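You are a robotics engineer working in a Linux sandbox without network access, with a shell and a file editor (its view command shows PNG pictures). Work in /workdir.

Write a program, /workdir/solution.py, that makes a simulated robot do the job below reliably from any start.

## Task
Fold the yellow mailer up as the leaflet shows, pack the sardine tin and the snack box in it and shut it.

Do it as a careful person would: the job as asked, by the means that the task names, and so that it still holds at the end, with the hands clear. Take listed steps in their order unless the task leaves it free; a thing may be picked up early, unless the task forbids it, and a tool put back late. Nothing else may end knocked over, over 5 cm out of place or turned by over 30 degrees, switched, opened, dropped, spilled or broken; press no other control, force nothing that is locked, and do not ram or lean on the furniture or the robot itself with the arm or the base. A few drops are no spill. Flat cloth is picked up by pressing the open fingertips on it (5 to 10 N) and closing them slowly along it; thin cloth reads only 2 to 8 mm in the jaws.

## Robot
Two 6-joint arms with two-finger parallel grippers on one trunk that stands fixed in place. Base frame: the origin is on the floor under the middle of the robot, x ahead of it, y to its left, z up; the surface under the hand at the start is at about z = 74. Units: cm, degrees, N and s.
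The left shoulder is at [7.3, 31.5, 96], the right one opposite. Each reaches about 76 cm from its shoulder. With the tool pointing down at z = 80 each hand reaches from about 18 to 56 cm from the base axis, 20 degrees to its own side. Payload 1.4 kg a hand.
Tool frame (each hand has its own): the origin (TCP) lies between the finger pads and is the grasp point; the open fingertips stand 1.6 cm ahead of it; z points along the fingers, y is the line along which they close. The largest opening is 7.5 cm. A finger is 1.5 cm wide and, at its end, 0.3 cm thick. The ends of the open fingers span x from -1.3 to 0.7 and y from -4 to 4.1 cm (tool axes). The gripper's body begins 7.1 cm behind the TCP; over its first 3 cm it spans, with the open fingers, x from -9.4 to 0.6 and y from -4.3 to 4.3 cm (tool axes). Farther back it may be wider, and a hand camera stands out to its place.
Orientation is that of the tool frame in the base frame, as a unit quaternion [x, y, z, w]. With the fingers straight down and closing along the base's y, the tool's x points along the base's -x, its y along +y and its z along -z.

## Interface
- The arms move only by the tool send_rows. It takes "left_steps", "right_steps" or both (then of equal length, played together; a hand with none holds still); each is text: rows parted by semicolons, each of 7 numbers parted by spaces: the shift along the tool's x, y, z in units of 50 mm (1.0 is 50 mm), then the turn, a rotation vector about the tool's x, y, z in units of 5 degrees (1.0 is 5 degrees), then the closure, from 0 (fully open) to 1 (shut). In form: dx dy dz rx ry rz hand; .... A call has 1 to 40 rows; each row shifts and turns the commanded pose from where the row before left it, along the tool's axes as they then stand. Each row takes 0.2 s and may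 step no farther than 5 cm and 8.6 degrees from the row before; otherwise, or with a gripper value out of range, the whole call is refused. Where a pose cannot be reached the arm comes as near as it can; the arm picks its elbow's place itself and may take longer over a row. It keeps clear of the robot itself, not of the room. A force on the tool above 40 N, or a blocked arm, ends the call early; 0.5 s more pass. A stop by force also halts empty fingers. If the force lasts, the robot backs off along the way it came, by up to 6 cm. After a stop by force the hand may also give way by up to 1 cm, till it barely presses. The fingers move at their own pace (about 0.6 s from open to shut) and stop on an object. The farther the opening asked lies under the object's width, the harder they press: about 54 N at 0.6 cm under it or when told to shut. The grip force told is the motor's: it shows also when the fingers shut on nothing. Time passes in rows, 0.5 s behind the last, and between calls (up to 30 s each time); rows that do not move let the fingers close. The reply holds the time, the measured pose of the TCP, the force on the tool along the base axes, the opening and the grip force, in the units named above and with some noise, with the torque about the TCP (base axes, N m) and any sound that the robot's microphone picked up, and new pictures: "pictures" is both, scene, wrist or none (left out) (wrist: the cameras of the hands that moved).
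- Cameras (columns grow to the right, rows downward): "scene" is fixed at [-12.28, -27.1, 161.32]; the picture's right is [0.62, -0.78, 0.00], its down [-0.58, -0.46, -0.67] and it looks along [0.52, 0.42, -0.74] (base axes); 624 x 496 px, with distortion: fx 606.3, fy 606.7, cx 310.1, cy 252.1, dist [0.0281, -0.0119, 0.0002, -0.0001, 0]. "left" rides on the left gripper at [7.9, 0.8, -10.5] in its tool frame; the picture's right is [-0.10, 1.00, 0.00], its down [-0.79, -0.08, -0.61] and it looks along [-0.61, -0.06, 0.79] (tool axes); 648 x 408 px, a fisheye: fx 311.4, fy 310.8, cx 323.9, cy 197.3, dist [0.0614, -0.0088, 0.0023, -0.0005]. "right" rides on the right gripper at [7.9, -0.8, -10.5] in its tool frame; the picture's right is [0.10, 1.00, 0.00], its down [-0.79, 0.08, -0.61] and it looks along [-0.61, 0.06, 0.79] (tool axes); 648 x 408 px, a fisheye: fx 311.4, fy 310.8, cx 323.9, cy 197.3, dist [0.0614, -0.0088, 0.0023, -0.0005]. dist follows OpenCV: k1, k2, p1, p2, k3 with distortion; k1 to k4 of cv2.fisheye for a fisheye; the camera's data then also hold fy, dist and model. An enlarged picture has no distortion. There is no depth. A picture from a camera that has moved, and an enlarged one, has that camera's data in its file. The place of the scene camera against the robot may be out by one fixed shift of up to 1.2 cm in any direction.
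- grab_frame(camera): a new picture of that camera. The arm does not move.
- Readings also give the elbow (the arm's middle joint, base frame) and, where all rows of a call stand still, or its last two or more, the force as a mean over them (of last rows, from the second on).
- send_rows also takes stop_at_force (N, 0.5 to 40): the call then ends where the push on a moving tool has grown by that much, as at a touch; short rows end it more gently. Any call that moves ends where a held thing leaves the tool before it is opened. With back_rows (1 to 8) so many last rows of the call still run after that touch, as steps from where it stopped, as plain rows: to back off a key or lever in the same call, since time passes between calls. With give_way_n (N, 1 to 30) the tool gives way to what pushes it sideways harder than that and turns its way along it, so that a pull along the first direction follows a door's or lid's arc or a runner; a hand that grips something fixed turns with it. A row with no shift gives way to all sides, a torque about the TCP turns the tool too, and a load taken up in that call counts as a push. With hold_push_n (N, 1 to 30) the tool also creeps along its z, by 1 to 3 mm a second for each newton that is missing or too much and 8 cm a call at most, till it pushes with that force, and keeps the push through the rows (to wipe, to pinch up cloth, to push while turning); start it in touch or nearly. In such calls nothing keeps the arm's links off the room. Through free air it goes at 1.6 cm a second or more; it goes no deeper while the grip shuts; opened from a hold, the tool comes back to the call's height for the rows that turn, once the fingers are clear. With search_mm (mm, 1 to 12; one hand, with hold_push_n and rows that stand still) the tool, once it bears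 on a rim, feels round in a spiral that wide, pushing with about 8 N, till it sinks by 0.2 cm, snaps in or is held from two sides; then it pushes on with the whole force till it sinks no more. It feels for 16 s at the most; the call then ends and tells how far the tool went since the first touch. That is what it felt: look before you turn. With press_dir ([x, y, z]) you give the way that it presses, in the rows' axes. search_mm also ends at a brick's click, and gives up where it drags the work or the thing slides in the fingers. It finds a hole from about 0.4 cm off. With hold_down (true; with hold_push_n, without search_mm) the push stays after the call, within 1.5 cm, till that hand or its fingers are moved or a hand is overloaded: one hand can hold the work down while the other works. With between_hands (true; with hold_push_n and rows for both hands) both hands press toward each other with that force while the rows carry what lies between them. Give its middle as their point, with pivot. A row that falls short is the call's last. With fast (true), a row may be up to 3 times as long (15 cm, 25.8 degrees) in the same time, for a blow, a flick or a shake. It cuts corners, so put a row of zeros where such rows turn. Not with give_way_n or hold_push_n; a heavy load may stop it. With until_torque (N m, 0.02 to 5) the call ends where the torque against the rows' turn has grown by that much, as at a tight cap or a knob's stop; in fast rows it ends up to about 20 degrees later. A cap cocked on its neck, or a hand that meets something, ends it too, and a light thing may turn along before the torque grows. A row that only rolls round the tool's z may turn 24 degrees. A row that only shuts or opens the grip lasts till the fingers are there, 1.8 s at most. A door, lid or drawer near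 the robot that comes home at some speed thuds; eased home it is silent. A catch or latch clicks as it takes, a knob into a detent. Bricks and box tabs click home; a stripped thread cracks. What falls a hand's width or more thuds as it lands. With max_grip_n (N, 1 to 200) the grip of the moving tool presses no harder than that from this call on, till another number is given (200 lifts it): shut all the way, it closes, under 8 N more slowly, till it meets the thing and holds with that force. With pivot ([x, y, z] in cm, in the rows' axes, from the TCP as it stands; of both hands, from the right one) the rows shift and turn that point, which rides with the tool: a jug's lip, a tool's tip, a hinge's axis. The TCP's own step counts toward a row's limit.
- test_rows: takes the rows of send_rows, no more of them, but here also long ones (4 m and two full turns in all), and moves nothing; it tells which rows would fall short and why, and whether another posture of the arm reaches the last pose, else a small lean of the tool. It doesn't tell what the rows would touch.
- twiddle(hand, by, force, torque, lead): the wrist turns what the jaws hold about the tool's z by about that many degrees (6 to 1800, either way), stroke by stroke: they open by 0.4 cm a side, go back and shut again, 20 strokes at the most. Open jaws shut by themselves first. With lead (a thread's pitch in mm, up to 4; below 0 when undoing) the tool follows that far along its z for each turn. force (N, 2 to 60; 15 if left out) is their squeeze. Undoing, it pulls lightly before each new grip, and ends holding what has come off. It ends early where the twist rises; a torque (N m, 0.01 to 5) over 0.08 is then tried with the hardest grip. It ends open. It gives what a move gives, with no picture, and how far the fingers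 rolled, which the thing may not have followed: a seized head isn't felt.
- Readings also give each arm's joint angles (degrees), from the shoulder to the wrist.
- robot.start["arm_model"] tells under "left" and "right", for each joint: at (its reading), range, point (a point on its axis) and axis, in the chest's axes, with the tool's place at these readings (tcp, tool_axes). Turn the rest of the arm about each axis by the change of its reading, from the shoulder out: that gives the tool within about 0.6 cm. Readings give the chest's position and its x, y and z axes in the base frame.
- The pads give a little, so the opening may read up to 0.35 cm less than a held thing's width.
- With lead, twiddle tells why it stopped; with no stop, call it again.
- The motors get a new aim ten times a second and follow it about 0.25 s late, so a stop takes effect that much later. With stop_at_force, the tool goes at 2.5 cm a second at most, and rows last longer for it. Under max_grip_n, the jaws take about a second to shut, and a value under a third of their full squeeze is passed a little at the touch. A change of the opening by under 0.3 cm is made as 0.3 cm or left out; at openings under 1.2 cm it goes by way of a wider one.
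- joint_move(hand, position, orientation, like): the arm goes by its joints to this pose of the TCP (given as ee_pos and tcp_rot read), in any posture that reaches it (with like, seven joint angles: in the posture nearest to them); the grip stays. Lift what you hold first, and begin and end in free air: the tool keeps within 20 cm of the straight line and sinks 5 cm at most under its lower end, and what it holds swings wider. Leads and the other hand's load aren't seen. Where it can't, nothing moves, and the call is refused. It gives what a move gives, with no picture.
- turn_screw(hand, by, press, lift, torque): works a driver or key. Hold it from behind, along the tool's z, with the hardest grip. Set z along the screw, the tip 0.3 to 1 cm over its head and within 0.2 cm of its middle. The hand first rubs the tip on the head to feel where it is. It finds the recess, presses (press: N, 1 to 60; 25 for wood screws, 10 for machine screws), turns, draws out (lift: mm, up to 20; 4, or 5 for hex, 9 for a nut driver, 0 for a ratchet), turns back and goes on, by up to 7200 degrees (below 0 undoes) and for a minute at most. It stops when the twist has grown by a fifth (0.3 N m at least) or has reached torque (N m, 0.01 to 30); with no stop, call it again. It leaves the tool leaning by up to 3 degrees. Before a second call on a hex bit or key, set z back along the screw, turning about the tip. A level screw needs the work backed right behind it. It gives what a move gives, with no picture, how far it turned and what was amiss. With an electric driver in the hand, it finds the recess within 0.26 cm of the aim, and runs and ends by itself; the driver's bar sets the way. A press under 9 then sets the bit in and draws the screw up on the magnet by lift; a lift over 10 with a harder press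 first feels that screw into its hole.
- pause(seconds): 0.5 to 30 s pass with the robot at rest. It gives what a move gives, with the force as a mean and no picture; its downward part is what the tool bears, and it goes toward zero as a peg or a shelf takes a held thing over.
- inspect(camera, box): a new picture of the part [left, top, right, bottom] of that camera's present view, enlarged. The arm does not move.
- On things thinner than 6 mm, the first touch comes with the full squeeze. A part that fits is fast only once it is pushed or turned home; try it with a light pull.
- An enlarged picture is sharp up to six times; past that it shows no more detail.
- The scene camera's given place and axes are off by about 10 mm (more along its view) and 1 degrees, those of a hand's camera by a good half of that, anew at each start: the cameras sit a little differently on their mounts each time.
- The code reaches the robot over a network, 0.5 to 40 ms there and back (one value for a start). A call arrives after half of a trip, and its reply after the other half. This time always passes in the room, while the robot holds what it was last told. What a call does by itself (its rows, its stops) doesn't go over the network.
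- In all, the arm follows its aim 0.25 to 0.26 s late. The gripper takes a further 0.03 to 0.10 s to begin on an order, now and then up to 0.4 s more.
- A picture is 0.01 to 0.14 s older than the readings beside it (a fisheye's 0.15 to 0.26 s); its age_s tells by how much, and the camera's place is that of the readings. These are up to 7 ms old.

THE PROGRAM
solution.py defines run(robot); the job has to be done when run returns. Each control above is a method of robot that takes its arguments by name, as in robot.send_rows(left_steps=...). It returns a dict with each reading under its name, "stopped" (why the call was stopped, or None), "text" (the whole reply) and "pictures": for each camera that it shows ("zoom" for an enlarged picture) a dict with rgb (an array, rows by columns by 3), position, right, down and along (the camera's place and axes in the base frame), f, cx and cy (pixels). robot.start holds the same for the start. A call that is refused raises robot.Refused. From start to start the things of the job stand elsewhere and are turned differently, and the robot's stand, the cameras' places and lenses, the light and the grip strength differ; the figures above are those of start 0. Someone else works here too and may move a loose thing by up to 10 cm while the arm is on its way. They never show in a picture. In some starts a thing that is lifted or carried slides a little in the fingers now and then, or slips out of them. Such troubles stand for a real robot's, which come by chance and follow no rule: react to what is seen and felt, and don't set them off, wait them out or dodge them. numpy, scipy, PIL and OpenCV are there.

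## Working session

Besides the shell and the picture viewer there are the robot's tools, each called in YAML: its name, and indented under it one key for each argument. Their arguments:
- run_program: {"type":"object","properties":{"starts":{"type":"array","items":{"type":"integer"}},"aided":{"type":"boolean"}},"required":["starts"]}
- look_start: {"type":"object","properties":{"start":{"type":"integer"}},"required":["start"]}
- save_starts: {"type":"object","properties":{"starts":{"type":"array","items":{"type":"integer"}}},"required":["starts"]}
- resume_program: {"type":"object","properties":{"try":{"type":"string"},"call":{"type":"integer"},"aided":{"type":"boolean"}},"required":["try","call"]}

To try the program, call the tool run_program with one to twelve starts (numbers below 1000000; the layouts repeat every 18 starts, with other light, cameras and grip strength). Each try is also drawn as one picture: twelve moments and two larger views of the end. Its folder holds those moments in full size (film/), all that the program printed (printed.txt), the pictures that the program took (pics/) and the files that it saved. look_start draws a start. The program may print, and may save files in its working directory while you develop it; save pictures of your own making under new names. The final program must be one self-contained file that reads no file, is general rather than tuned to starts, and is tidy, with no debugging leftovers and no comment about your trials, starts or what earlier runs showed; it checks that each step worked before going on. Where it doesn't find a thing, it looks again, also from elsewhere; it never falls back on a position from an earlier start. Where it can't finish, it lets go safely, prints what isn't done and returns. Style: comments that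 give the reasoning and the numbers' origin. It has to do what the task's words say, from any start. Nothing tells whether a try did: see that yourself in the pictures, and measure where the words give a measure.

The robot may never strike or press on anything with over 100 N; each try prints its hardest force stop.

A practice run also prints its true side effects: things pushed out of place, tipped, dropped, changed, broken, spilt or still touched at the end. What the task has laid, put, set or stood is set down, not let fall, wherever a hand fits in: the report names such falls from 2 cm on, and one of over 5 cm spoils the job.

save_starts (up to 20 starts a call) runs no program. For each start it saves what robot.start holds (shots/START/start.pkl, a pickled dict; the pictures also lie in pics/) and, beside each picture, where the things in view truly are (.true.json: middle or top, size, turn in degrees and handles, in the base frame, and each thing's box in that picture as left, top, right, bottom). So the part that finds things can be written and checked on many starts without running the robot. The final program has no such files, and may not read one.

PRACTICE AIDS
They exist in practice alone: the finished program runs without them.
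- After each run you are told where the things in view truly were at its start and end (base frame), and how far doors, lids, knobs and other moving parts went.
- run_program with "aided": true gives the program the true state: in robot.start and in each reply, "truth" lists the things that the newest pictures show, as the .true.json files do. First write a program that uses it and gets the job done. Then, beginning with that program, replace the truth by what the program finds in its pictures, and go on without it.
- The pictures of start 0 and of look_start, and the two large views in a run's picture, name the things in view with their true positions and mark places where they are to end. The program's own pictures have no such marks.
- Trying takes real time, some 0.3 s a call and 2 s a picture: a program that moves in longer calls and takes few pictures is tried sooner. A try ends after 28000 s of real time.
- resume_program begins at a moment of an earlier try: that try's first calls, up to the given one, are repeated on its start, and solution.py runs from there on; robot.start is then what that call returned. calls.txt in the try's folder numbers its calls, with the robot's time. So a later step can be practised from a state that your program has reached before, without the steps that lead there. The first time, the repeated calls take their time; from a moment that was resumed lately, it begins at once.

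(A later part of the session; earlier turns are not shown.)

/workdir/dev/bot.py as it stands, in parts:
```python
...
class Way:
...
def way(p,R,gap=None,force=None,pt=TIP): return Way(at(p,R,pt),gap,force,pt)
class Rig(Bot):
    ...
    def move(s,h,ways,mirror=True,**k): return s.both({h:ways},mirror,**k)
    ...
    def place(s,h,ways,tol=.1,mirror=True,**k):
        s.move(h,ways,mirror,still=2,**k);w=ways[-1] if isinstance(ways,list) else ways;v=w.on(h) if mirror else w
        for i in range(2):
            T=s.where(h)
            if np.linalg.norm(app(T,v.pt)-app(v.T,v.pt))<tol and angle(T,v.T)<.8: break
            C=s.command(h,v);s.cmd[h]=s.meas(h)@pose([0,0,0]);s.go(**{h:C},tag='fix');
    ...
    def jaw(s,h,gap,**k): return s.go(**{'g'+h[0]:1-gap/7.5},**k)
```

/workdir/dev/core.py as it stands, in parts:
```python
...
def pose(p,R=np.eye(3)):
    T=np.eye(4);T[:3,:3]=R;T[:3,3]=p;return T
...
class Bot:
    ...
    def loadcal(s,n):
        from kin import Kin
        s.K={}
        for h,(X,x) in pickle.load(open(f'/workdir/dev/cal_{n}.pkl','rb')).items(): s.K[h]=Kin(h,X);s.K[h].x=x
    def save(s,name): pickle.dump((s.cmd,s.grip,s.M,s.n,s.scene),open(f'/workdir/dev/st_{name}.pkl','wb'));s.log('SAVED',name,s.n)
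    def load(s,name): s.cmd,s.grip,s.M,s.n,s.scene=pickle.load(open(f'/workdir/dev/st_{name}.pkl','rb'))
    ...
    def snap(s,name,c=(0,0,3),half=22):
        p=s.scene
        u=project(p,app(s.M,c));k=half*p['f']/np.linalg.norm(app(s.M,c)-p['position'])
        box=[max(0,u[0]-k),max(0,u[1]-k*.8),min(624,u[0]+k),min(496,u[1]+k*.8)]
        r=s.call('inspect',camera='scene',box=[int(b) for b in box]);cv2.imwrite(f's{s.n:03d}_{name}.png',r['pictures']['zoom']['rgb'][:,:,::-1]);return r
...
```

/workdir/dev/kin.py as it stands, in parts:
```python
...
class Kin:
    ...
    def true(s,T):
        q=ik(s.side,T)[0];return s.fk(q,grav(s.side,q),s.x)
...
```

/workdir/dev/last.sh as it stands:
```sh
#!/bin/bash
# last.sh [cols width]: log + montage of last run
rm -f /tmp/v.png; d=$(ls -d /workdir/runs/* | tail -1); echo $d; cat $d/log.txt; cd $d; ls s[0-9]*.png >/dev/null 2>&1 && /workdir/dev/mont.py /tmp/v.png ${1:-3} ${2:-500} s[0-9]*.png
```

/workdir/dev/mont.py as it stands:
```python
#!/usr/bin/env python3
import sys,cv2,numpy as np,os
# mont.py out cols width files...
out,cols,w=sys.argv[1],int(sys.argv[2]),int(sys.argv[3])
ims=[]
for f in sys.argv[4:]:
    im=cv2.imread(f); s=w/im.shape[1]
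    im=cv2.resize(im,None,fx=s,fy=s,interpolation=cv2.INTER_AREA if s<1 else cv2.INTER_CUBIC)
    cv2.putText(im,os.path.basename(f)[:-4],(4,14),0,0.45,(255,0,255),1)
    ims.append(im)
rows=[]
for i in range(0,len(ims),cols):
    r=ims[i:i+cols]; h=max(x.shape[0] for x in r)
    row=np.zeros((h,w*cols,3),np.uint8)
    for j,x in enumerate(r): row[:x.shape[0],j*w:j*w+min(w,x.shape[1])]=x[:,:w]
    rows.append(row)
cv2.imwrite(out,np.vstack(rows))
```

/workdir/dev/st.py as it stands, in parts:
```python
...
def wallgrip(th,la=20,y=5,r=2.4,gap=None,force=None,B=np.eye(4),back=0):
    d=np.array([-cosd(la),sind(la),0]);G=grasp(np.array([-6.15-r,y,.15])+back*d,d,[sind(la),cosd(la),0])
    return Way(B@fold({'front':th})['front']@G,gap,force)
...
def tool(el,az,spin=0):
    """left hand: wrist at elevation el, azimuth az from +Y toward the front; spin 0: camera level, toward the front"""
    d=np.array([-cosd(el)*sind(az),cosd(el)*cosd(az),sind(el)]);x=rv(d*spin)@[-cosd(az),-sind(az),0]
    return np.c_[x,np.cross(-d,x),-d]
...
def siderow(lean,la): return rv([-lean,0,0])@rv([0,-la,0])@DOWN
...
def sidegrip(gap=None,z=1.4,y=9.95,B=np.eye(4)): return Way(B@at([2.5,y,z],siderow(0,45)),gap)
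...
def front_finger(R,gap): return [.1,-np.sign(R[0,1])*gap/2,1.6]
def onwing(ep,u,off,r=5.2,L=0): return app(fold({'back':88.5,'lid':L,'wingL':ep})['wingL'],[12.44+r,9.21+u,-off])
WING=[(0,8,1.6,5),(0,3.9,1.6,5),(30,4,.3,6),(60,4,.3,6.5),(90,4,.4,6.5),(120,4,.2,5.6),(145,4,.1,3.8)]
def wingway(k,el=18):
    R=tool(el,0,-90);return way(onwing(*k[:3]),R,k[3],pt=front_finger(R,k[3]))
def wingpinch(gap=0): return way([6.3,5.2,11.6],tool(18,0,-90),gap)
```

```bash
cd /workdir; cat dev/st.py; cat dev/exp.py; cat dev/p6.py
```

```text
from bot import *
def wallgrip(th,la=20,y=5,r=2.4,gap=None,force=None,B=np.eye(4),back=0):
    d=np.array([-cosd(la),sind(la),0]);G=grasp(np.array([-6.15-r,y,.15])+back*d,d,[sind(la),cosd(la),0])
    return Way(B@fold({'front':th})['front']@G,gap,force)
def tilt(phi,lift=0): return pose([-6.15,0,.15+lift],rv([0,-phi,0]))@pose([6.15,0,-.15])
def eargrip(th,ep,phi,gap=None,force=None,back=0,al=29,r=3.2,y=12.3):
    d=np.array([sind(al),cosd(al),0]);G=grasp(np.array([6.15+r,y,.15])+back*d,d,[-cosd(al),sind(al),0])
    return Way(tilt(phi)@fold({'back':th,'beL':ep})['beL']@G,gap,force)
def rolled(psi): return pose([6.15,0,.15],rv([0,psi,0]))@pose([-6.15,0,-.15])
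def tool(el,az,spin=0):
    """left hand: wrist at elevation el, azimuth az from +Y toward the front; spin 0: camera level, toward the front"""
    d=np.array([-cosd(el)*sind(az),cosd(el)*cosd(az),sind(el)]);x=rv(d*spin)@[-cosd(az),-sind(az),0]
    return np.c_[x,np.cross(-d,x),-d]
def onlid(th,r,y,off=0): return app(fold({'back':th})['back'],[6.15+r,y,-off])
def lidgrip(th,al,r=13.5,y=8,gap=None,force=None,back=0,L=0,flip=1,B=np.eye(4)):
    d=np.array([sind(al),cosd(al),0]);G=grasp(np.array([6.15+r,y,.15])+back*d,d,flip*np.array([-cosd(al),sind(al),0]))
    return Way(B@fold({'back':th,'lid':L})['lid']@G,gap,force)
LID=[(30,15,17.5,2.2,16,0),(30,15,10.5,2.2,16,0),(50,15,9.8,1.5,17,0),(75,14.3,8.8,1.,20,3),(100,13,8,.7,28,6),(115,12,7.5,.6,40,8),(128,11,7.5,.5,52,10),(138,9.6,7.5,.4,58,10),(147,8.5,7.5,.3,62,10)]
def lidway(k): return way(onlid(*k[:4]),tool(*k[4:]),0)
def onear(n,th,ep,u,r,off):
    s=1 if n=='back' else -1;k=n[0]+'eL'
    return app(fold({n:th,k:ep})[k],[s*(6.15+r),10+u,-off])
BEAR=[(0,8,1.5,1.8,30,2),(0,4.2,1.5,1.8,30,2),(30,4.2,1.5,.8,30,10),(60,4.2,1.5,.6,30,18),(90,4.2,1.4,.4,30,25),(120,4.2,1.4,.3,30,28),(145,4.3,1.4,.4,30,30),(160,4.4,1.4,.5,30,32)]
def bear(k,th=86): return way(onear('back',th,*k[:4]),tool(k[4],k[5],SPIN),0)
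SPIN=10
FEAR=[(0,8,3,1.6,42,5),(0,4,3,1.6,42,5),(30,4.1,3,.6,42,5),(60,4.2,3,.6,42,3),(90,4.2,3,.6,42,0),(120,4.2,3,.5,42,-3),(145,4.3,3,.4,42,-6),(160,4.4,3,.3,42,-8)]
def fear(k): return way(onear('front',90,*k[:4]),tool(k[4],k[5],-90),0)
def siderow(lean,la): return rv([-lean,0,0])@rv([0,-la,0])@DOWN
def onside(a,g,u,off,x=-1.5):
    A={'outL':a,'topL':g/2,'inL':g/2};return app(fold(A)['inL'],[x,17.31+u,-off]),A
# outer angle, fold angle, distance along the inner wall, offset, lean, gap
SIDEP=[(20,0,4,1.6,55,0),(40,0,4,.7,55,0),(65,0,4,.35,55,0),(90,0,4,.3,50,3),(90,30,4,.25,42,6),(90,60,4,.15,34,6.5),(90,85,4,.1,26,6.5),(90,105,4,0,20,6),(90,130,4,0,14,4.8),(90,155,4,0,7,3.1),(90,172,4,0,2,1.8)]
def sideway(k,la=20):
    p,A=onside(*k[:4]);return way(p,siderow(k[4],la),k[5],pt=[.1,-k[5]/2,1.6])
def heel(rho,s=1): return pose([0,-s*10.32,0],rv([s*rho,0,0]))@pose([0,s*10.32,0])
BEAR=[(0,8,2,1.8,30,2),(0,4.2,2,1.8,30,2),(30,4.2,2.4,.6,30,10),(60,4.2,2.8,.4,30,18),(90,4.2,2.8,.3,30,25),(120,4.2,2.2,.3,30,28),(145,4.3,1.3,.4,30,30),(160,4.4,.5,.5,30,32)]
# outer angle, fold angle, distance along the inner wall, offset, lean, gap, lean to the front, X
SIDEP=[(20,0,4,1.6,55,0,22,1),(40,0,4,.7,55,0,28,1.5),(65,0,4,.35,52,0,38,2.2),(90,0,4,.3,46,3,45,2.5),(90,30,4,.25,40,6,45,2.5),(90,60,4,.15,32,6.5,45,2.5),(90,85,4,.1,25,6.5,45,2.5),(90,105,4.1,0,18,6,45,2.5),(90,130,4.3,0,10,4.8,45,2.5),(90,150,4.8,0,3,3.8,45,2.5)]
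def sideway(k):
    p,A=onside(*k[:4],k[7]);return way(p,siderow(k[4],k[6]),k[5],pt=[.1,-k[5]/2,1.6])
def sidegrip(gap=None,z=1.4,y=9.95,B=np.eye(4)): return Way(B@at([2.5,y,z],siderow(0,45)),gap)
def sideroll(b,g,h,hold):
    R=siderow(58,22)
    b.move(g,way([1,28,8],R,0),tag='near')
    b.move(h,hold(heel(11,-1)),tag='heel',step=1,turn=2)
    b.place(g,way([1,27,1.2],R,0),tag='low');b.move(g,way([1,21.5,1.2],R,0),tag='under')
    b.both({g:sideway(SIDEP[0]),h:hold(np.eye(4))},tag='s20',step=1,turn=2)
    for k in SIDEP[1:]: b.move(g,sideway(k),step=1.5,tag=f's{k[0]}/{k[1]}')
    b.move(g,sidegrip(3.2,1.3,9.3),tag='low',still=2,step=.7)
    b.move(g,sidegrip(0,1.3,9.9),tag='close',still=5)
    b.jaw(g,1.2,still=2,tag='ease')
    for f in(5,18):
        w=sidegrip(1.2,.8,9.9);w.force=[0,0,-f];w.pt=np.array([.6,0,-7.1]);b.move(g,w,tag=f'press{f}',step=.5,still=3)
    b.move(g,sidegrip(1.2,1.6),tag='up')
def ears(b,g,th):
    b.move(g,[way([9,22,8],tool(30,2,10),0)],tag='near')
    b.place(g,bear(BEAR[0],th),tag='b0')
    b.move(g,[bear(k,th) for k in BEAR[1:]],step=1.5,tag='bear',still=12)
    b.move(g,[bear(k,th) for k in BEAR[-2:3:-1]]+[way([0,14,4],tool(30,20,10),0)],tag='back',step=2)
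    b.move(g,[way([-2,19,9],tool(42,5,-40),0),way([-8,19,6],tool(42,5,-90),0)],tag='over')
    b.place(g,fear(FEAR[0]),tag='f0')
    b.move(g,[fear(k) for k in FEAR[1:]],step=1.5,tag='fear',still=12)
    b.move(g,[fear(k) for k in FEAR[-2:3:-1]]+[way([-1,14,5],tool(42,0,-90),0),way([-1,22,10],tool(42,0,-60),0)],tag='back',step=2)
BEAR=[(0,8,1.5,1.8,30,2),(0,4.2,1.5,1.8,30,2),(30,4.2,1.5,.8,30,10),(60,4.2,1.5,.6,30,18),(90,4.2,1.4,.4,30,25),(120,4.2,1.4,.3,30,28),(145,4.3,1.4,.4,30,30),(160,4.4,1.4,.5,30,32)]
def onside(a,g,u,off,x=-1.5):
    t=min(.72*g,92);A={'outL':a,'topL':t,'inL':g-t};return app(fold(A)['inL'],[x,17.31+u,-off]),A
SIDEP=[(20,0,4.4,1.5,55,0,22,1),(40,0,4.5,.7,55,0,28,1.5),(65,0,4.6,.3,52,0,38,2.2),(92,0,4.6,.1,46,3,45,2.5),(90,35,4.6,.1,40,6,45,2.5),(90,65,4.6,0,32,7,45,2.5),(90,90,4.6,0,25,7.2,45,2.5),(90,112,4.7,0,18,6.5,45,2.5),(90,135,4.9,0,10,5,45,2.5),(90,152,5.2,0,3,3.8,45,2.5)]
def sideroll(b,g,h,hold):
    R=siderow(58,22)
    b.move(g,way([1,28,8],R,0),tag='near')
    b.move(h,hold(heel(10,-1)),tag='heel',step=1,turn=2)
    b.place(g,way([1,27,1.2],R,0),tag='low');b.move(g,way([1,21.8,1.2],R,0),tag='under')
    b.both({g:sideway(SIDEP[0]),h:hold(np.eye(4))},tag='s20',step=1,turn=2)
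    for k in SIDEP[1:]:
        w=sideway(k)
        if k[1]>80: w.force=np.array([0,0,-3.])
        b.move(g,w,step=1.5,tag=f's{k[0]}/{k[1]}')
    w=sidegrip(3.2,1.2,9.3);w.force=np.array([0,0,-3.])
    b.move(g,w,tag='low',still=2,step=.7)
    b.move(g,sidegrip(0,1.2,9.9),tag='close',still=5)
    b.jaw(g,1.2,still=2,tag='ease')
    for f in(5,18):
        w=sidegrip(1.2,.8,9.9);w.force=[0,0,-f];w.pt=np.array([.6,0,-7.1]);b.move(g,w,tag=f'press{f}',step=.5,still=3)
    b.move(g,sidegrip(1.2,1.6),tag='up')
def front_finger(R,gap): return [.1,-np.sign(R[0,1])*gap/2,1.6]
def onwing(ep,u,off,r=5.2,L=0): return app(fold({'back':88.5,'lid':L,'wingL':ep})['wingL'],[12.44+r,9.21+u,-off])
WING=[(0,8,1.6,5),(0,3.9,1.6,5),(30,4,.3,6),(60,4,.3,6.5),(90,4,.4,6.5),(120,4,.2,5.6),(145,4,.1,3.8)]
def wingway(k,el=18):
    R=tool(el,0,-90);return way(onwing(*k[:3]),R,k[3],pt=front_finger(R,k[3]))
def wingpinch(gap=0): return way([6.3,5.2,11.6],tool(18,0,-90),gap)
from st import *
def run(robot):
    b=Rig(robot);b.load('j');b.n=217;b.loadcal(15);h='right';g='left'
    b.grip={h:1,g:1};b.cmd[g]=b.command(g,sidegrip(0,1.2,9.9))
    b.jaw(g,0,still=4,max_grip_n=10,tag='ease');b.log(b.last['left_grasp_force'])
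    for f in(5,12,20,28):
        w=sidegrip(0,.8,9.9);w.force=[0,0,-f];w.pt=np.array([.6,0,-7.1]);b.move(g,w,tag=f'press{f}',step=.5,still=3);b.log(b.last['left_grasp_force'])
    b.move(g,sidegrip(0,1.6),tag='up')
    b.move(g,[sidegrip(3,1.8),Way(pose([-2,0,8])@sidegrip(3).T,3)],tag='off',max_grip_n=200)
    b.save('j');b.snap('end',(0,0,5),25)
from st import *
np.set_printoptions(suppress=True,linewidth=200,precision=1)
print('body',body('left',flat(35.5,-3,35)@wallgrip(85,40,5,B=pose([0,0,1])).T))
def scan(name,h,ways,Hs=(-30,-15,0,15),xs=(32,36,40,44),ys=(-8,0,8)):
    print(name,h)
    for H in Hs:
        f=lambda x,y:[flat(x,y,H)@w.on(h).T for w in ways]
        print('  h%4d'%H,' | '.join(' '.join(f"{max(-99,min(ik(h,T)[1] for T in f(x,y))):3.0f}/{min(body(h,T) for T in f(x,y)):2.0f}" for x in xs) for y in ys))
if __name__=='__main__':
  la=45
  scan('carpet','left',[wallgrip(f,la,5,B=rolled(p)) for p,f in((0,88),(35,60),(70,40))])
  scan('press','right',[way([9.7,6.5,.3],ori(-90,(0,25)),0)])
  scan('lean out','left',[wallgrip(f,la,5) for f in(90,35)])
  scan('lid','right',[lidway(k) for k in LID])
  for k in LID: print(k,clear(lidway(k).T,0,{'back':k[0],'front':60}))
  for f in(30,35,45): print(f,clear(wallgrip(f,la,5).T,.3,{'front':f,'back':146,'lid':4},skip=('front','feL'),lim=3))
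  print(clear(way([9.7,6.5,.3],ori(-90,(0,25)),0).T,0,{'front':40,'back':70},rolled(70),lim=3))
```

```bash
cd /workdir; cat dev/kin.py; cat dev/vis.py; cat dev/lib0.py; cat dev/p9.py; ls runs | tail -5; cat runs/048*/log.txt; ls start0/pics
```

```text
from core import *
from vis import *
SAG=np.array([0,.09,.08,.83,1.5,.7])
def chain(side,q):
    T=pose([6,30 if side=='left' else -30,96]);ax=[]
    for off,a,ang in(([0,0,0],2,q[0]),([2,0,0],1,q[1]),([0,0,26.4],1,q[2]-13.76),([0,0,25.22],1,q[3]+13.76),([0,0,7.4],0,-q[4]),([0,0,0],2,q[5])):
        c,s=np.cos(np.radians(ang)),np.sin(np.radians(ang));S=np.eye(4);i,j=(a+1)%3,(a+2)%3;S[i,i]=S[j,j]=c;S[j,i]=s;S[i,j]=-s;S[:3,3]=off
        T=T@S;ax.append((T[:3,3],T[:3,a]*(-1 if a==0 else 1)))
    return T@pose([4.44,0,16.64]),ax
def grav(side,q):
    T,ax=chain(side,q);ms=[(1,(ax[1][0]+ax[2][0])/2,1.2),(2,(ax[2][0]+ax[3][0])/2,.9),(3,(ax[3][0]+ax[4][0])/2,.45),(5,app(T,[-4,0,-11]),.8)]
    return np.array([sum(m*((c-o)[1]*a[0]-(c-o)[0]*a[1]) for k,c,m in ms if k>=j) for j,(o,a) in enumerate(ax)])*-.098
def tw(x): return pose(x[:3],rv(x[3:]))
def untw(T): return np.r_[T[:3,3],Rot.from_matrix(T[:3,:3]).as_rotvec(degrees=True)]
PRIOR0=np.r_[np.zeros(6),np.zeros(6),[0,0,0,0,-1.4,0],SAG]
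PRIORS=np.r_[[1.5]*6,[.5]*3,[.9]*3,[.5]*3,[.7]*3,[1e-3,.03,.04,.15,.3,.3]]
class Kin:
    def __init__(s,side,X): s.side=side;s.X=X;s.x=PRIOR0.copy();s.B=pose([6,30 if side=='left' else -30,92])
    def fk(s,q,g,x): return s.B@tw(x[12:18])@inv(s.B)@chain(s.side,q+x[:6]+x[18:]*(g-[0,11,6,0,0,0]))[0]
    def true(s,T):
        q=ik(s.side,T)[0];return s.fk(q,grav(s.side,q),s.x)
    def read(s,W):
        T=W
        for i in range(3): T=T@inv(s.true(T))@W
        return T
    def mount(s,x=None): return s.X@tw((s.x if x is None else x)[6:12])
    def cam(s,T): return s.true(T)@s.mount()
def fingertips(pics,X,opening):
    g=np.percentile([p['rgb'][...,1] for p in pics],75,axis=0).astype(np.float32);out=[]
    for sg in(1,-1):
        P=np.array([.65,sg*(opening/2+.1),1.55]);u=project(withpose(pics[0],X),P).round().astype(int)
        w=cv2.resize(g[u[1]-32:u[1]+40,u[0]-34:u[0]+34],None,fx=6,fy=6,interpolation=cv2.INTER_LINEAR)
        lo,hi=np.percentile(w[-40:],15),np.median(w[:60]);n,L=cv2.connectedComponents((w<(lo+hi)/2).astype(np.uint8))
        m=L==np.bincount(L[-1][L[-1]>0]).argmax();y=np.where(m.any(1))[0][0];x=np.where(m[y:y+12])[1].mean()
        out.append((P,np.array([u[0]-34+(x+.5)/6-.5,u[1]-32+y/6-.5])))
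    return out
def calibrate(K,obs,tips,pic,Ms,fixM=False):
    """obs: (hand, read pose, camera pose in the blank frame, set)"""
    H=list(K);pre=[]
    for h,T,C,k in obs: q=ik(h,T)[0];pre.append((q,grav(h,q)))
    def res(z):
        xs={h:z[24*i:24*i+24] for i,h in enumerate(H)};m=z[24*len(H):].reshape(-1,3);r=[]
        MM=[M@flat(*a,0) for M,a in zip(Ms,m)];mt={h:K[h].mount(xs[h]) for h in H}
        for (h,T,C,k),(q,g) in zip(obs,pre):
            d=untw(inv(K[h].fk(q,g,xs[h]))@MM[k]@C@inv(mt[h]));r.append(d/[.06,.06,.06,.15,.15,.15])
        for h in H:
            r.append((xs[h]-PRIOR0)/PRIORS)
            for P,u in tips.get(h,[]): r.append((project(withpose(pic[h],mt[h]),P)-u)/.4)
        r.append(m.ravel()*(1000 if fixM else .1))
        return np.concatenate(r)
    o=least_squares(res,np.r_[np.concatenate([K[h].x for h in H]),np.zeros(3*len(Ms))],loss='soft_l1',f_scale=3,max_nfev=12)
    for i,h in enumerate(H): K[h].x=o.x[24*i:24*i+24]
    return [M@flat(*a,0) for M,a in zip(Ms,o.x[24*len(H):].reshape(-1,3))],o.fun
if __name__=='__main__':
    import sys,glob,time
    np.set_printoptions(suppress=True,linewidth=200,precision=2)
    for d in sys.argv[1:]:
        D=pickle.load(open(d+'/fit.pkl','rb'));M=np.load(d+'/M.npy');K={};tips={};pic={}
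        for h in('left','right'):
            L=[pickle.load(open(f,'rb')) for f in sorted(glob.glob(d+f'/s*_{h[0]}.pkl'))]
            X=inv(L[0][1])@campose(L[0][0]);K[h]=Kin(h,X);tips[h]=fingertips([l[0] for l in L[::2]],X,L[0][2][h+'_opening']);pic[h]=L[0][0]
        obs=[(h,T,inv(M)@C,0) for h,T,C0,C,n,e,_ in D if n>70 and e<.3]
        t=time.time();_,f=calibrate(K,obs,tips,pic,[M],True);r=f[:6*len(obs)].reshape(-1,6);print(time.time()-t,r.std(0))
        for h in K: print(h,K[h].x)
        print(f[6*len(obs):][24:28],f[6*len(obs):][52:56])
        pickle.dump({h:(K[h].X,K[h].x) for h in K},open('/workdir/dev/cal_'+d.split('start')[1]+'.pkl','wb'))
import numpy as np, cv2
from scipy.ndimage import map_coordinates
from scipy.optimize import least_squares
from scipy.spatial.transform import Rotation as Rot
from lib0 import project
HALF=[(-11.31,0),(-11.45,.55),(-11.85,.95),(-12.4,1.1),(-12.4,10.05),(-12.19,10.05),(-11.96,13.25),(-10.6,15.71),(-6.85,15.71),(-6.47,15.35),(-6.47,10.05),
(-6.3,10.9),(-6.3,16.66),(-5.87,16.7),(-5.85,17.3),(-5.55,23.37),(-4.5,23.37),(-2,23.37),(2,23.37),(4.5,23.37),(5.59,23.37),(5.89,17.3),(5.87,16.7),(6.3,16.66),(6.3,10.9),
(6.47,10.05),(6.47,15.35),(6.85,15.71),(10.66,15.71),(12.04,13.25),(12.25,10.05),(12.44,10.05),(12.44,9.25),(12.7,9.25),(12.9,10.15),(13.29,11.03),(13.99,11.91),(15.04,12.86),(16.49,13.85),(17.8,14.59),(21.88,14.59),(23.74,9.28),(24.45,9.26),(24.45,8.76),(28.0,8.75),(28.75,8.57),(29.49,8.09),(29.93,7.4),(30.12,6.65),(30.12,0)]
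def samples(half=HALF,d=0.6):
    P=[];N=[];I=[]
    for i,(a,b) in enumerate(zip(half,half[1:])):
        a=np.array(a);b=np.array(b);L=np.linalg.norm(b-a)
        if L<0.55: continue
        n=np.array([-(b-a)[1],(b-a)[0]])/L
        for t in np.linspace(0,1,max(1,int(L/d))+2)[1:-1]:
            p=a+t*(b-a)
            if 6<abs(p[0])<6.6 and 10<p[1]<15.9: continue
            if p[1]>23.4 and 1.8<abs(p[0])<4.7: continue
            for s in(1,-1): P.append([p[0],s*p[1],.3]);N.append([n[0],s*n[1],0]);I.append(i)
    return np.array(P),np.array(N),np.array(I)
def campose(p):
    T=np.eye(4);T[:3,:3]=Rot.from_matrix(np.array([p['right'],p['down'],p['along']]).T).as_matrix();T[:3,3]=p['position'];return T
def withpose(p,T): return dict(p,position=T[:3,3],right=T[:3,0],down=T[:3,1],along=T[:3,2])
def twist(x):
    T=np.eye(4);T[:3,:3]=Rot.from_rotvec(x[3:]).as_matrix();T[:3,3]=x[:3];return T
def edges(pic,C,P,N,reach):
    p=withpose(pic,C);rgb=pic['rgb'].astype(np.float32);Y=cv2.GaussianBlur(rgb[...,0]-rgb[...,2],(0,0),0.7)
    u=project(p,P);n=project(p,P+0.05*N)-u;tg=project(p,P+0.05*np.cross(N,[0,0,1]))-u
    m=np.c_[-tg[:,1],tg[:,0]];m*=np.sign((m*n).sum(1))[:,None];n=m/np.linalg.norm(m,axis=1)[:,None]
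    s=np.arange(-reach-4,reach+4.01,.5);q=u[:,None]+s[None,:,None]*n[:,None]
    v=map_coordinates(Y,[q[...,1],q[...,0]],order=1,cval=np.nan);G=map_coordinates(rgb[...,1],[q[...,1],q[...,0]],order=1,cval=0)
    g=np.nan_to_num(v[:,6:-10]-v[:,10:-6],nan=-1);g=g*(G[:,16:]>0.42*G[:,:-16])*(v[:,:-16]>50)*(v[:,16:]<0.3*v[:,:-16])
    k=np.clip(g.argmax(1),1,g.shape[1]-2);i=np.arange(len(P));a,b,c=g[i,k-1],g[i,k],g[i,k+1]
    ok=(b>22)&(a>0)&(c>0)&(b>=a)&(b>=c)&((P-C[:3,3])@C[:3,2]>0)
    t=s[8:-8][k]+0.25*(a-c)/np.where(ok,a-2*b+c-1e-6,1)
    return u+t[:,None]*n,n,ok
def fitcam(pic,C,reaches=(30,15,6,3),S=samples()):
    P,N,_=S
    for reach in reaches:
        e,n,ok=edges(pic,C,P,N,reach)
        f=lambda x:np.r_[((project(withpose(pic,C@twist(x)),P[ok])-e[ok])*n[ok]).sum(1),x*[.3,.3,.3,5,5,5]]
        o=least_squares(f,np.zeros(6),loss='cauchy',f_scale=max(.5,reach/6));C=C@twist(o.x)
    r=o.fun[:-6]
    return C,int(ok.sum()),float(np.median(np.abs(r))),(e,n,ok,r)
import numpy as np, cv2
def project(pic, P):
    P=np.asarray(P,float); d=P-pic['position']
    x,y,z=d@np.asarray(pic['right']),d@np.asarray(pic['down']),d@np.asarray(pic['along'])
    k=pic.get('dist'); fy=pic.get('fy',pic['f'])
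    if pic.get('model')=='fisheye':
        r=np.hypot(x,y)+1e-9; t=np.arctan2(r,z); t2=t*t
        s=t*(1+t2*(k[0]+t2*(k[1]+t2*(k[2]+t2*k[3]))))/r
        a,b=x*s,y*s
    else:
        a,b=x/z,y/z
        if k is not None:
            r2=a*a+b*b; s=1+r2*(k[0]+r2*(k[1]+r2*k[4]))
            a,b=a*s+2*k[2]*a*b+k[3]*(r2+2*a*a),b*s+k[2]*(r2+2*b*b)+2*k[3]*a*b
    return np.stack([pic['f']*a+pic['cx'],fy*b+pic['cy']],-1)
from p6 import *
W={'back':88.5,'front':90,**{n+s:90 for n in('fe','be','out','top','in') for s in'LR'}}
for k in WING: w=wingway(k);print(k,app(w.T,w.pt).round(1),clear(w.T,k[3],dict(W,wingL=k[0]),lim=1.5))
k=dict(Hs=(-10,0,10),xs=(35,38,41),ys=(-4,0,4))
scan('wing','left',[wingway(k) for k in WING]+[wingpinch()],**k)
044_start15
045_start15
046_start15
047_start15
048_start15
#218 ease t380 L(2.48,9.58,1.67) F(-1,-0,4) o0.9 | BW=87 LBE=90 LFE=90 LIW=109 LOW=90 LWT=71 RFE=90 RIW=88 RWING=1 ROW=90 RWT=92 M=[40.7, -0.8, 74.4],0,t1 
12.3
#219 press5 t382 L(-3.94,9.74,7.39) F(-2,1,13) o0.9 | BW=87 LBE=90 LFE=90 LIW=105 LOW=90 LWT=75 RFE=90 RIW=88 RWING=1 ROW=90 RWT=92 M=[40.7, -0.8, 74.4],0,t1 
12.4
#220 press12 t385 L(-3.86,9.63,7.26) F(-3,2,20) o0.9 | BW=88 LBE=90 LFE=90 LIW=99 LOW=90 LWT=81 RFE=90 RIW=88 RWING=1 ROW=90 RWT=92 M=[40.6, -0.8, 74.3],0,t1  heard: click, click
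12.4
#221 press20 t388 L(-4.01,9.70,6.95) F(-2,0,26) o0.9 | BW=88 LBE=90 LFE=90 LIW=94 LOW=90 LWT=87 RFE=90 RIW=88 RWING=1 ROW=90 RWT=92 M=[40.6, -0.8, 74.3],0,t1 
13.0
#222 press28 t390 L(-4.09,9.70,6.53) F(0,-1,30) o0.93 | BW=88 LBE=90 LFE=90 LIW=90 LOW=90 LWT=90 RFE=90 RIW=88 RWING=1 ROW=90 RWT=92 M=[40.6, -0.8, 74.3],0,t1 
12.9
#223 up t392 L(2.51,9.91,1.61) F(-0,0,2) o0.9 | BW=89 LBE=90 LFE=90 LIW=90 LOW=90 LWT=90 RFE=90 RIW=89 RWING=1 ROW=90 RWT=92 M=[40.4, -0.5, 74.3],0,t1 
#224 off t394 L(0.19,9.98,9.07) F(2,1,-3) o3.01 | BW=89 LBE=90 LFE=90 LIW=90 LOW=90 LWT=90 RFE=90 RIW=89 RWING=1 ROW=90 RWT=92 M=[40.4, -0.5, 74.3],0,t1 
SAVED j 224
000_left.json
000_left.png
000_right.json
000_right.png
000_scene.json
000_scene.png
```

View /workdir/start0/pics/000_scene.png

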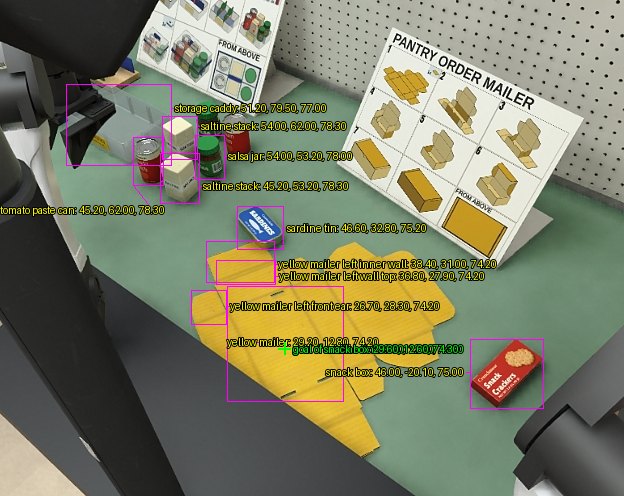

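```bash
cd /workdir; dev/last.sh 1 700 > /dev/null; ls runs/048_start15 runs/048_start15/pics | head -30; python3 -c "
import json
for t in json.load(open('shots/15/pics/000_scene.true.json')) if False else []: print(t)
"; ls shots/15 shots/15/pics; python3 - <<'E'
import json,glob
d=json.load(open(glob.glob('/workdir/shots/15/pics/*scene.true.json')[0]))
d=d if isinstance(d,list) else d.get('things',d)
for t in d: print(t)
E
```

```text
runs/048_start15:
calls.txt
film
film.png
log.txt
pics
printed.txt
rec.pkl
s225_end.png
solution.py

runs/048_start15/pics:
276_zoom.json
276_zoom.png
shots/15:
pics
start.pkl

shots/15/pics:
000_left.json
000_left.png
000_left.true.json
000_right.json
000_right.png
000_right.true.json
000_scene.json
000_scene.png
000_scene.true.json
{'name': 'yellow mailer', 'centre': [41.2, 0.2, 74.1], 'size': [20.6, 12.3, 0.3], 'yaw': -81.0, 'tilt': 0, 'foot_top_z': [74.0, 74.3], 'box': [214, 259, 318, 372]}
{'name': 'sardine tin', 'centre': [54.1, 31.5, 75.0], 'size': [10.4, 5.6, 2.0], 'yaw': -29.0, 'tilt': 0, 'foot_top_z': [74.0, 76.0], 'box': [265, 161, 314, 191]}
{'name': 'yellow mailer inside', 'top': [41.6, 0.2, 74.3], 'size': [16.2, 9.6], 'yaw': -81.0}
{'name': 'snack box', 'centre': [59.5, -28.3, 75.0], 'size': [11.5, 5.2, 2.0], 'yaw': 142.0, 'tilt': 0, 'foot_top_z': [74.0, 76.0], 'box': [375, 402, 454, 464]}
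{'name': 'saltine stack', 'centre': [50.2, 48.2, 78.3], 'size': [4.9, 4.9, 8.6], 'yaw': -83.0, 'tilt': 0, 'foot_top_z': [74.0, 82.6], 'box': [240, 94, 269, 139]}
{'name': 'tomato paste can', 'centre': [50.2, 57.0, 78.3], 'size': [5.2, 5.2, 8.6], 'yaw': -83.0, 'tilt': 0, 'foot_top_z': [74.0, 82.6], 'box': [233, 70, 258, 113]}
{'name': 'saltine stack', 'centre': [59.0, 57.0, 78.3], 'size': [4.9, 4.9, 8.6], 'yaw': -97.0, 'tilt': 0, 'foot_top_z': [74.0, 82.6], 'box': [271, 65, 294, 108]}
{'name': 'salsa jar', 'centre': [59.0, 48.2, 78.0], 'size': [5.2, 5.2, 8.0], 'yaw': -97.0, 'tilt': 0, 'foot_top_z': [74.0, 82.0], 'box': [280, 91, 303, 131]}
{'name': 'drying sachet pack', 'centre': [54.2, -51.0, 79.2], 'size': [4.6, 2.2, 10.4], 'yaw': -83.0, 'tilt': 0, 'foot_top_z': [74.0, 84.4]}
{'name': 'storage caddy', 'centre': [56.2, 74.5, 77.0], 'size': [20.4, 13.7, 6.0], 'yaw': -90.0, 'tilt': 0, 'foot_top_z': [74.0, 80.0], 'box': [221, 14, 291, 85]}
{'name': 'yellow mailer left inner wall', 'centre': [38.1, 20.4, 74.1], 'handles': [[37.7, 22.7, 74.1]], 'moves': 'turns', 'axis': [0.99, 0.15, 0.0], 'pivot': [38.6, 17.3, 74.1], 'now': 0.0, 'shut_open': [90.0, 0.0], 'box': [196, 213, 259, 252]}
{'name': 'tomato paste can', 'centre': [67.8, 48.2, 78.3], 'size': [5.2, 5.2, 8.6], 'yaw': -97.0, 'tilt': 0, 'foot_top_z': [74.0, 82.6], 'box': [317, 82, 341, 125]}
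{'name': 'salsa jar', 'centre': [67.8, 57.0, 78.0], 'size': [5.2, 5.2, 8.0], 'yaw': -83.0, 'tilt': 0, 'foot_top_z': [74.0, 82.0], 'box': [307, 61, 329, 100]}
{'name': 'yellow mailer right inner wall', 'centre': [44.4, -20.0, 74.1], 'handles': [[44.7, -22.3, 74.1]], 'moves': 'turns', 'axis': [-0.99, -0.15, 0.0], 'pivot': [43.9, -16.9, 74.1], 'now': 0.0, 'shut_open': [90.0, 0.0], 'box': [270, 380, 348, 440]}
{'name': 'yellow mailer left wall top', 'centre': [38.6, 17.0, 74.1], 'moves': 'turns', 'axis': [0.99, 0.15, 0.0], 'pivot': [38.7, 16.6, 74.1], 'now': 0.0, 'shut_open': [90.0, 0.0], 'box': [204, 234, 261, 255]}
{'name': 'yellow mailer right front ear', 'centre': [34.1, -13.8, 74.1], 'handles': [[34.9, -15.9, 74.1]], 'moves': 'turns', 'axis': [-0.99, -0.15, 0.0], 'pivot': [33.5, -11.1, 74.1], 'now': -0.0, 'shut_open': [90.0, 0.0], 'box': [219, 371, 262, 410]}
```

View /tmp/v.png

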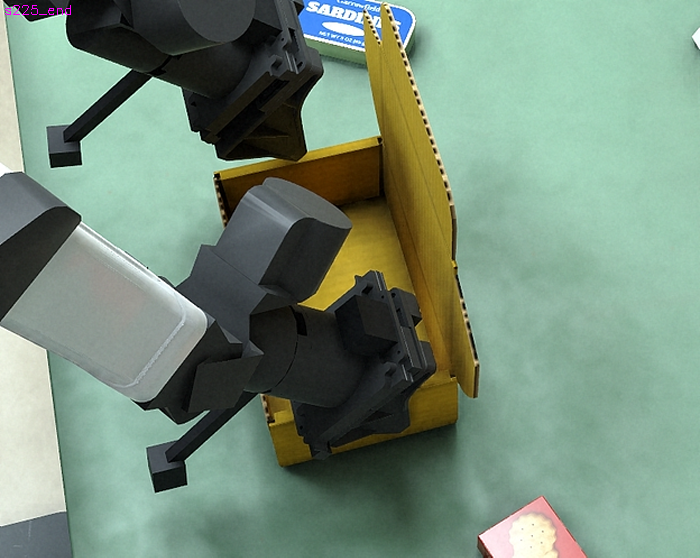

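```bash
cd /workdir; cat > dev/exp.py <<'E'
from st import *
def run(robot):
    b=Rig(robot);b.load('j');b.loadcal(15);h='right';g='left'
    b.move(g,[way([0,16,12],siderow(20,30),3),way([2,22,12],tool(25,0,-90),5)],tag='out')
    b.place(g,wingway(WING[0]),tag='w0')
    for k in WING[1:]: b.move(g,wingway(k),step=1.5,tag=f'w{k[0]}')
    b.snap('w145',(3,3,10),18)
    b.move(g,wingpinch(3.2),tag='pre',step=1,still=2)
    b.move(g,wingpinch(0),tag='pinch',max_grip_n=20,still=20);b.cam(g,'pinch');b.snap('pinch',(3,3,10),18)
    b.move(g,[wingway(k) for k in WING[:2:-1]],tag='back',step=1.5)
    b.move(g,wingway((60,5,.6,6.5)),tag='free',still=5)
    b.snap('end',(3,3,10),18)
    b.save('k')
E
```

```text
(no output)
```

resume_program:
  try: "048_start15"
  call: 224
  aided: true

```text
start 15: the program ran to its end; ended at 418 s after 18 calls; force stops 0; side effects: mailer left dust is still touched; mailer right side is still touched; mailer right inner is still touched; picture: runs/049_start15/film.png
truly, at the start (base frame, cm): yellow mailer middle [41.2, 0.2, 74.1], turned -81.0 degrees; sardine tin middle [54.1, 31.5, 75.0], turned -29.0 degrees; yellow mailer inside top [41.6, 0.2, 74.3], turned -81.0 degrees; snack box middle [59.5, -28.3, 75.0], turned 142.0 degrees; saltine stack middle [50.2, 48.2, 78.3], turned -83.0 degrees; tomato paste can middle [50.2, 57.0, 78.3], turned -83.0 degrees; saltine stack middle [59.0, 57.0, 78.3], turned -97.0 degrees; salsa jar middle [59.0, 48.2, 78.0], turned -97.0 degrees; drying sachet pack middle [54.2, -51.0, 79.2], turned -83.0 degrees; storage caddy middle [56.2, 74.5, 77.0], turned -90.0 degrees; yellow mailer left inner wall middle [38.1, 20.4, 74.1], turned to 0.0 degrees (shut 90.0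, open 0.0); tomato paste can middle [67.8, 48.2, 78.3], turned -97.0 degrees; salsa jar middle [67.8, 57.0, 78.0], turned -83.0 degrees; yellow mailer right inner wall middle [44.4, -20.0, 74.1], turned to 0.0 degrees (shut 90.0, open 0.0); yellow mailer left wall top middle [38.6, 17.0, 74.1], turned to 0.0 degrees (shut 90.0, open 0.0); yellow mailer right front ear middle [34.1, -13.8, 74.1], turned to -0.0 degrees (shut 90.0, open 0.0)
truly, at the end (base frame, cm): yellow mailer middle [38.7, 0.5, 74.2], turned -85.0 degrees; sardine tin middle [47.6, 25.5, 75.0], turned -32.0 degrees; snack box middle [49.8, -24.4, 75.0], turned 108.0 degrees; yellow mailer right inner wall middle [39.6, -9.1, 77.3], turned to 88.3 degrees (shut 90.0, open 0.0); yellow mailer right outer wall middle [39.7, -9.8, 77.3], turned to 89.8 degrees (shut 90.0, open 0.0); yellow mailer right wall top middle [39.7, -9.4, 80.4], turned to 92.2 degrees (shut 90.0, open 0.0); yellow mailer left lid wing middle [42.5, 12.4, 86.4], turned to 10.3 degrees (shut 90.0, open 0.0); yellow mailer right front ear middle [36.2, -9.7, 77.2], turned to 89.6 degrees (shut 90.0, open 0.0); yellow mailer right lid wing middle [45.0, -10.5, 86.5], turned to 1.3 degrees (shut 90.0, open 0.0); yellow mailer left wall top middle [37.8, 10.5, 80.5], turned to 89.9 degrees (shut 90.0, open 0.0); yellow mailer left back ear middle [41.1, 10.8, 77.1], turned to 89.6 degrees (shut 90.0, open 0.0); yellow mailer back wall middle [44.8, 1.1, 77.3], turned to 91.2 degrees (shut 90.0, open 0.0); yellow mailer lid middle [44.0, 1.0, 86.4], turned to 5.9 degrees (shut 90.0, open 0.0); yellow mailer front wall middle [32.6, 0.0, 77.3], turned to 89.1 degrees (shut 90.0, open 0.0); yellow mailer left outer wall middle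 [37.8, 10.8, 77.3], turned to 89.6 degrees (shut 90.0, open 0.0); yellow mailer left inner wall middle [37.8, 10.1, 77.4], turned to 89.5 degrees (shut 90.0, open 0.0)
truly, parts that move: yellow mailer left inner wall turns from 90 (shut) to 0 (open) degrees: 0 at the start, 0 to 109.7 on the way, 89.5 at the end; yellow mailer right inner wall turns from 90 (shut) to 0 (open) degrees: 0 at the start, 0 to 88.3 on the way, 88.3 at the end; yellow mailer left wall top turns from 90 (shut) to 0 (open) degrees: 0 at the start, 0 to 90.5 on the way, 89.9 at the end; yellow mailer right front ear turns from 90 (shut) to 0 (open) degrees: -0 at the start, -0 to 89.9 on the way, 89.6 at the end; yellow mailer left outer wall turns from 90 (shut) to 0 (open) degrees: 90 at the start, 89.5 to 90 on the way, 89.6 at the end; yellow mailer right outer wall turns from 90 (shut) to 0 (open) degrees: 90 at the start, 89.8 to 90.4 on the way, 89.8 at the end; yellow mailer right wall top turns from 90 (shut) to 0 (open) degrees: 92 at the start, 91.9 to 92.5 on the way, 92.2 at the end; yellow mailer left front ear turns from 90 (shut) to 0 (open) degrees: 89.6 at the start, 89.5 to 89.6 on the way, 89.5 at the end
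```

```bash
cd /workdir; dev/last.sh 2 600 | cut -c1-260 | sed 's/LBE=90 LFE=90 LIW=90 LOW=90//; s/RFE=90//'
```

```text
/workdir/runs/049_start15
#225 out t398 L(1.87,21.76,12.10) F(-5,-3,1) o5.02 | BW=89 FW=89 LFE=90 LIW=90 LOW=90 LWT=90  RWING=1 ROW=90 RWT=92 M=[40.3, -0.4, 74.3],0,t1 
#226 w0 t400 L(8.20,17.14,11.50) F(-2,-1,-0) o5.02 | BW=89 FW=89 LFE=90 LIW=90 LOW=90 LWT=90  RWING=1 ROW=90 RWT=92 M=[40.3, -0.4, 74.2],0,t1 
#227 fix t400 L(8.30,17.20,11.64) F(-1,-0,1) o5.02 | BW=89 FW=89 LFE=90 LIW=90 LOW=90 LWT=90  RWING=1 ROW=90 RWT=92 M=[40.3, -0.4, 74.2],0,t1 
#228 fix t401 L(8.25,17.20,11.60) F(1,0,1) o5.02 | BW=89 FW=89 LFE=90 LIW=90 LOW=90 LWT=90  RWING=1 ROW=90 RWT=92 M=[40.3, -0.4, 74.2],0,t0 
#229 w0 t402 L(8.11,13.32,11.38) F(8,2,-1) o5.02 | BW=89 FW=89 LFE=90 LIW=90 LOW=90 LWT=90  RWING=1 ROW=90 RWT=92 M=[40.3, -0.4, 74.2],0,t0 
#230 w30 t403 L(5.42,13.25,11.39) F(6,3,-2) o5.95 | BW=90 FW=89 LFE=90 LIW=90 LWING=10 LOW=90 LWT=90 L=4  RWING=1 ROW=90 RWT=92 M=[40.0, -0.3, 74.3],1,t0 
#231 w60 t404 L(4.60,12.54,11.35) F(6,4,-0) o6.51 | BW=90 FW=89 LFE=90 LIW=90 LWING=14 LOW=90 LWT=90 L=7  RWING=1 ROW=90 RWT=92 M=[39.8, -0.5, 74.2],2,t0 
#232 w90 t405 L(4.58,10.97,11.43) F(3,3,-0) o6.51 | BW=91 FW=89 LFE=90 LIW=90 LWING=14 LOW=90 LWT=90 L=9  RWING=1 ROW=90 RWT=92 M=[39.7, -0.5, 74.2],2,t0 
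#233 w120 t406 L(4.98,8.50,11.61) F(3,3,-1) o5.61 | BW=91 FW=89 LFE=90 LIW=90 LWING=17 LOW=90 LWT=90 L=11  RWING=1 ROW=90 RWT=92 M=[39.7, -0.6, 74.1],2,t0 
#234 w145 t407 L(5.36,6.90,11.73) F(-2,2,2) o3.78 | BW=91 FW=89 LFE=90 LIW=90 LWING=20 LOW=90 LWT=90 L=8  RWING=1 ROW=90 RWT=92 M=[39.7, -0.6, 74.1],2,t0 
#236 pre t408 L(7.42,5.91,11.82) F(1,3,0) o3.22 | BW=91 FW=89 LBE=90 LIW=90 LWING=20 LOW=90 LWT=90 L=8  RWING=1 ROW=90 RWT=92 M=[39.7, -0.6, 74.1],2,t0 
#237 pinch t415 L(7.00,5.53,11.78) F(-1,1,0) o0.0 | BW=91 FW=89 LBE=90 LIW=90 LWING=16 LOW=90 LWT=90 L=6  RWING=1 ROW=90 RWT=92 M=[39.7, -0.5, 74.1],2,t0 
#240 back t416 L(3.61,11.51,11.94) F(-1,-1,0) o6.45 | BW=91 FW=89 LBE=90 LWING=10 LOW=90 LWT=90 L=5  RIW=88 RWING=1 ROW=90 RWT=92 M=[38.7, 0.5, 74.2],5,t0 
#241 free t418 L(3.39,12.17,11.87) F(3,-1,-0) o6.45 | BW=91 FW=89 LBE=90 LWING=10 LOW=90 LWT=90 L=6  RIW=88 RWING=1 ROW=90 RWT=92 M=[38.7, 0.5, 74.2],5,t0 
SAVED k 242
```

View /tmp/v.png

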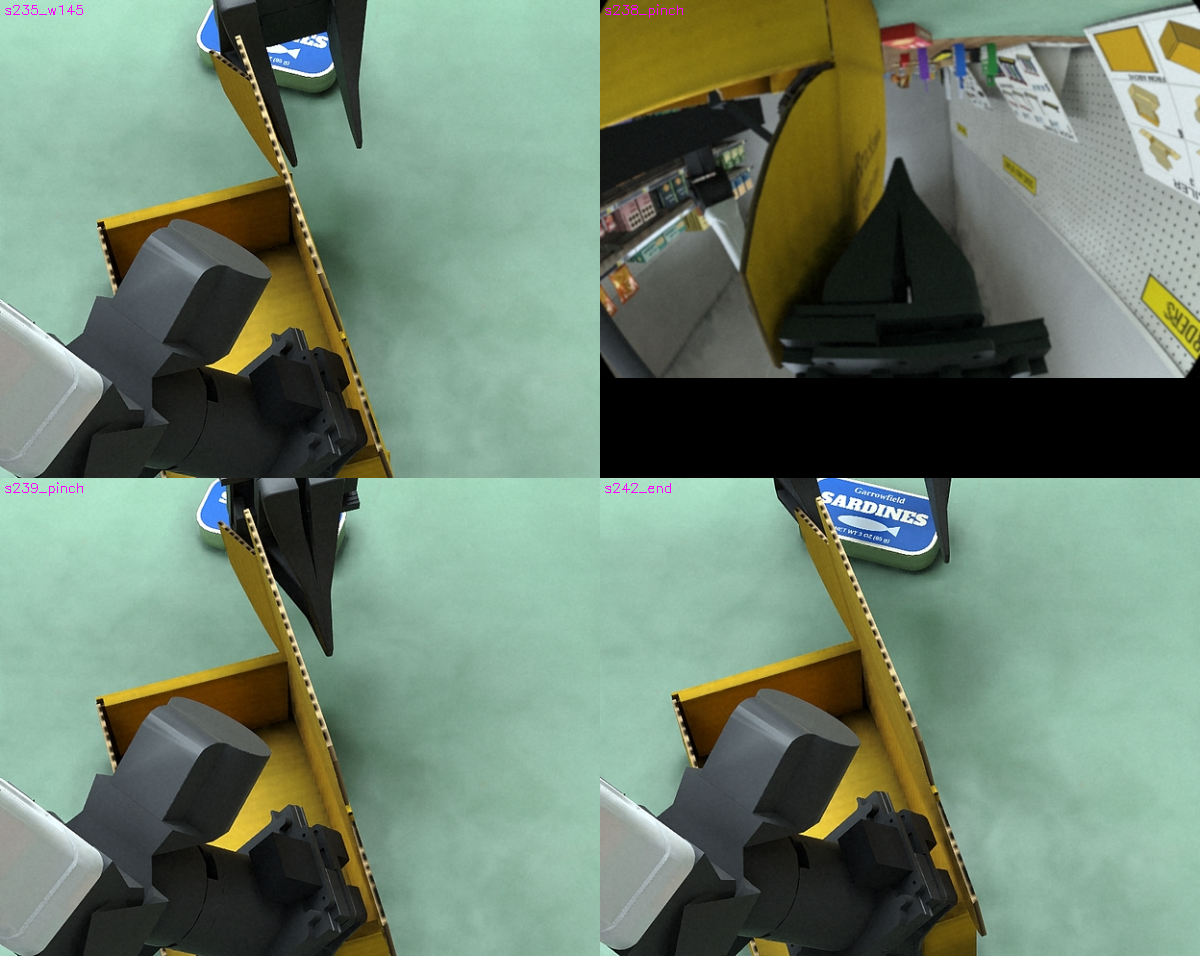

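```bash
cd /workdir
cat >> dev/st.py <<'E'
# wing angle, distance out, offset, gap, lid angle, force
WING=[(0,8,1.6,5,0,0),(0,4,1.6,5,0,0),(20,4.2,.3,6,13,4),(45,4.2,.3,7,16,4),(70,4.2,.3,7.5,11,4),(95,4.1,.3,7.5,3,4),(120,4,.2,6.2,0,4),(145,4,.1,4.2,0,4)]
def wingway(k,el=18):
    R=tool(el,0,-90);return way(onwing(*k[:3],L=k[4]),R,k[3],k[5]*np.array([-cosd(k[0]),-sind(k[0]),0]),pt=front_finger(R,k[3]))
E
cat > dev/exp.py <<'E'
from st import *
def run(robot):
    b=Rig(robot);b.load('j');b.loadcal(15);h='right';g='left'
    b.move(g,[way([0,16,12],siderow(20,30),3),way([2,22,12],tool(25,0,-90),5)],tag='out')
    b.jaw(h,3,still=3,max_grip_n=200)
    b.move(h,Way(pose([-4,0,8])@sidegrip(3).T,3),tag='off')
    b.box()
    b.move(h,wallgrip(89,42,4,gap=3,back=7),tag='pre');b.place(h,wallgrip(89,42,4,gap=3),tag='in');b.jaw(h,0,still=4);b.box();b.save('j2')
    b.place(g,wingway(WING[0]),tag='w0')
    for k in WING[1:]: b.move(g,wingway(k),step=1.5,tag=f'w{k[0]}')
    b.snap('w145',(3,3,10),18)
    b.move(g,wingpinch(3.2),tag='pre',step=1,still=2)
    b.move(g,wingpinch(0),tag='pinch',max_grip_n=20,still=20);b.cam(g,'pinch');b.snap('pinch',(3,3,10),18)
    b.move(g,[wingway((*k[:4],0,0)) for k in WING[:4:-1]],tag='back',step=1.5)
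    b.move(g,wingway((60,5,.6,7.5,0,0)),tag='free',still=5)
    b.snap('end',(3,3,10),18)
    b.save('k')
E
cat > dev/l.sh <<'E'
#!/bin/bash
/workdir/dev/last.sh ${1:-2} ${2:-600} | grep -v ' fix ' | sed -E 's/ (LBE|LFE|LIW|LOW|LWT|RFE|RBE|RIW|ROW|RWT|FW|BW)=(88|89|90|91|92)//g' | cut -c1-${3:-230}
E
chmod +x dev/l.sh
```

```text
(no output)
```

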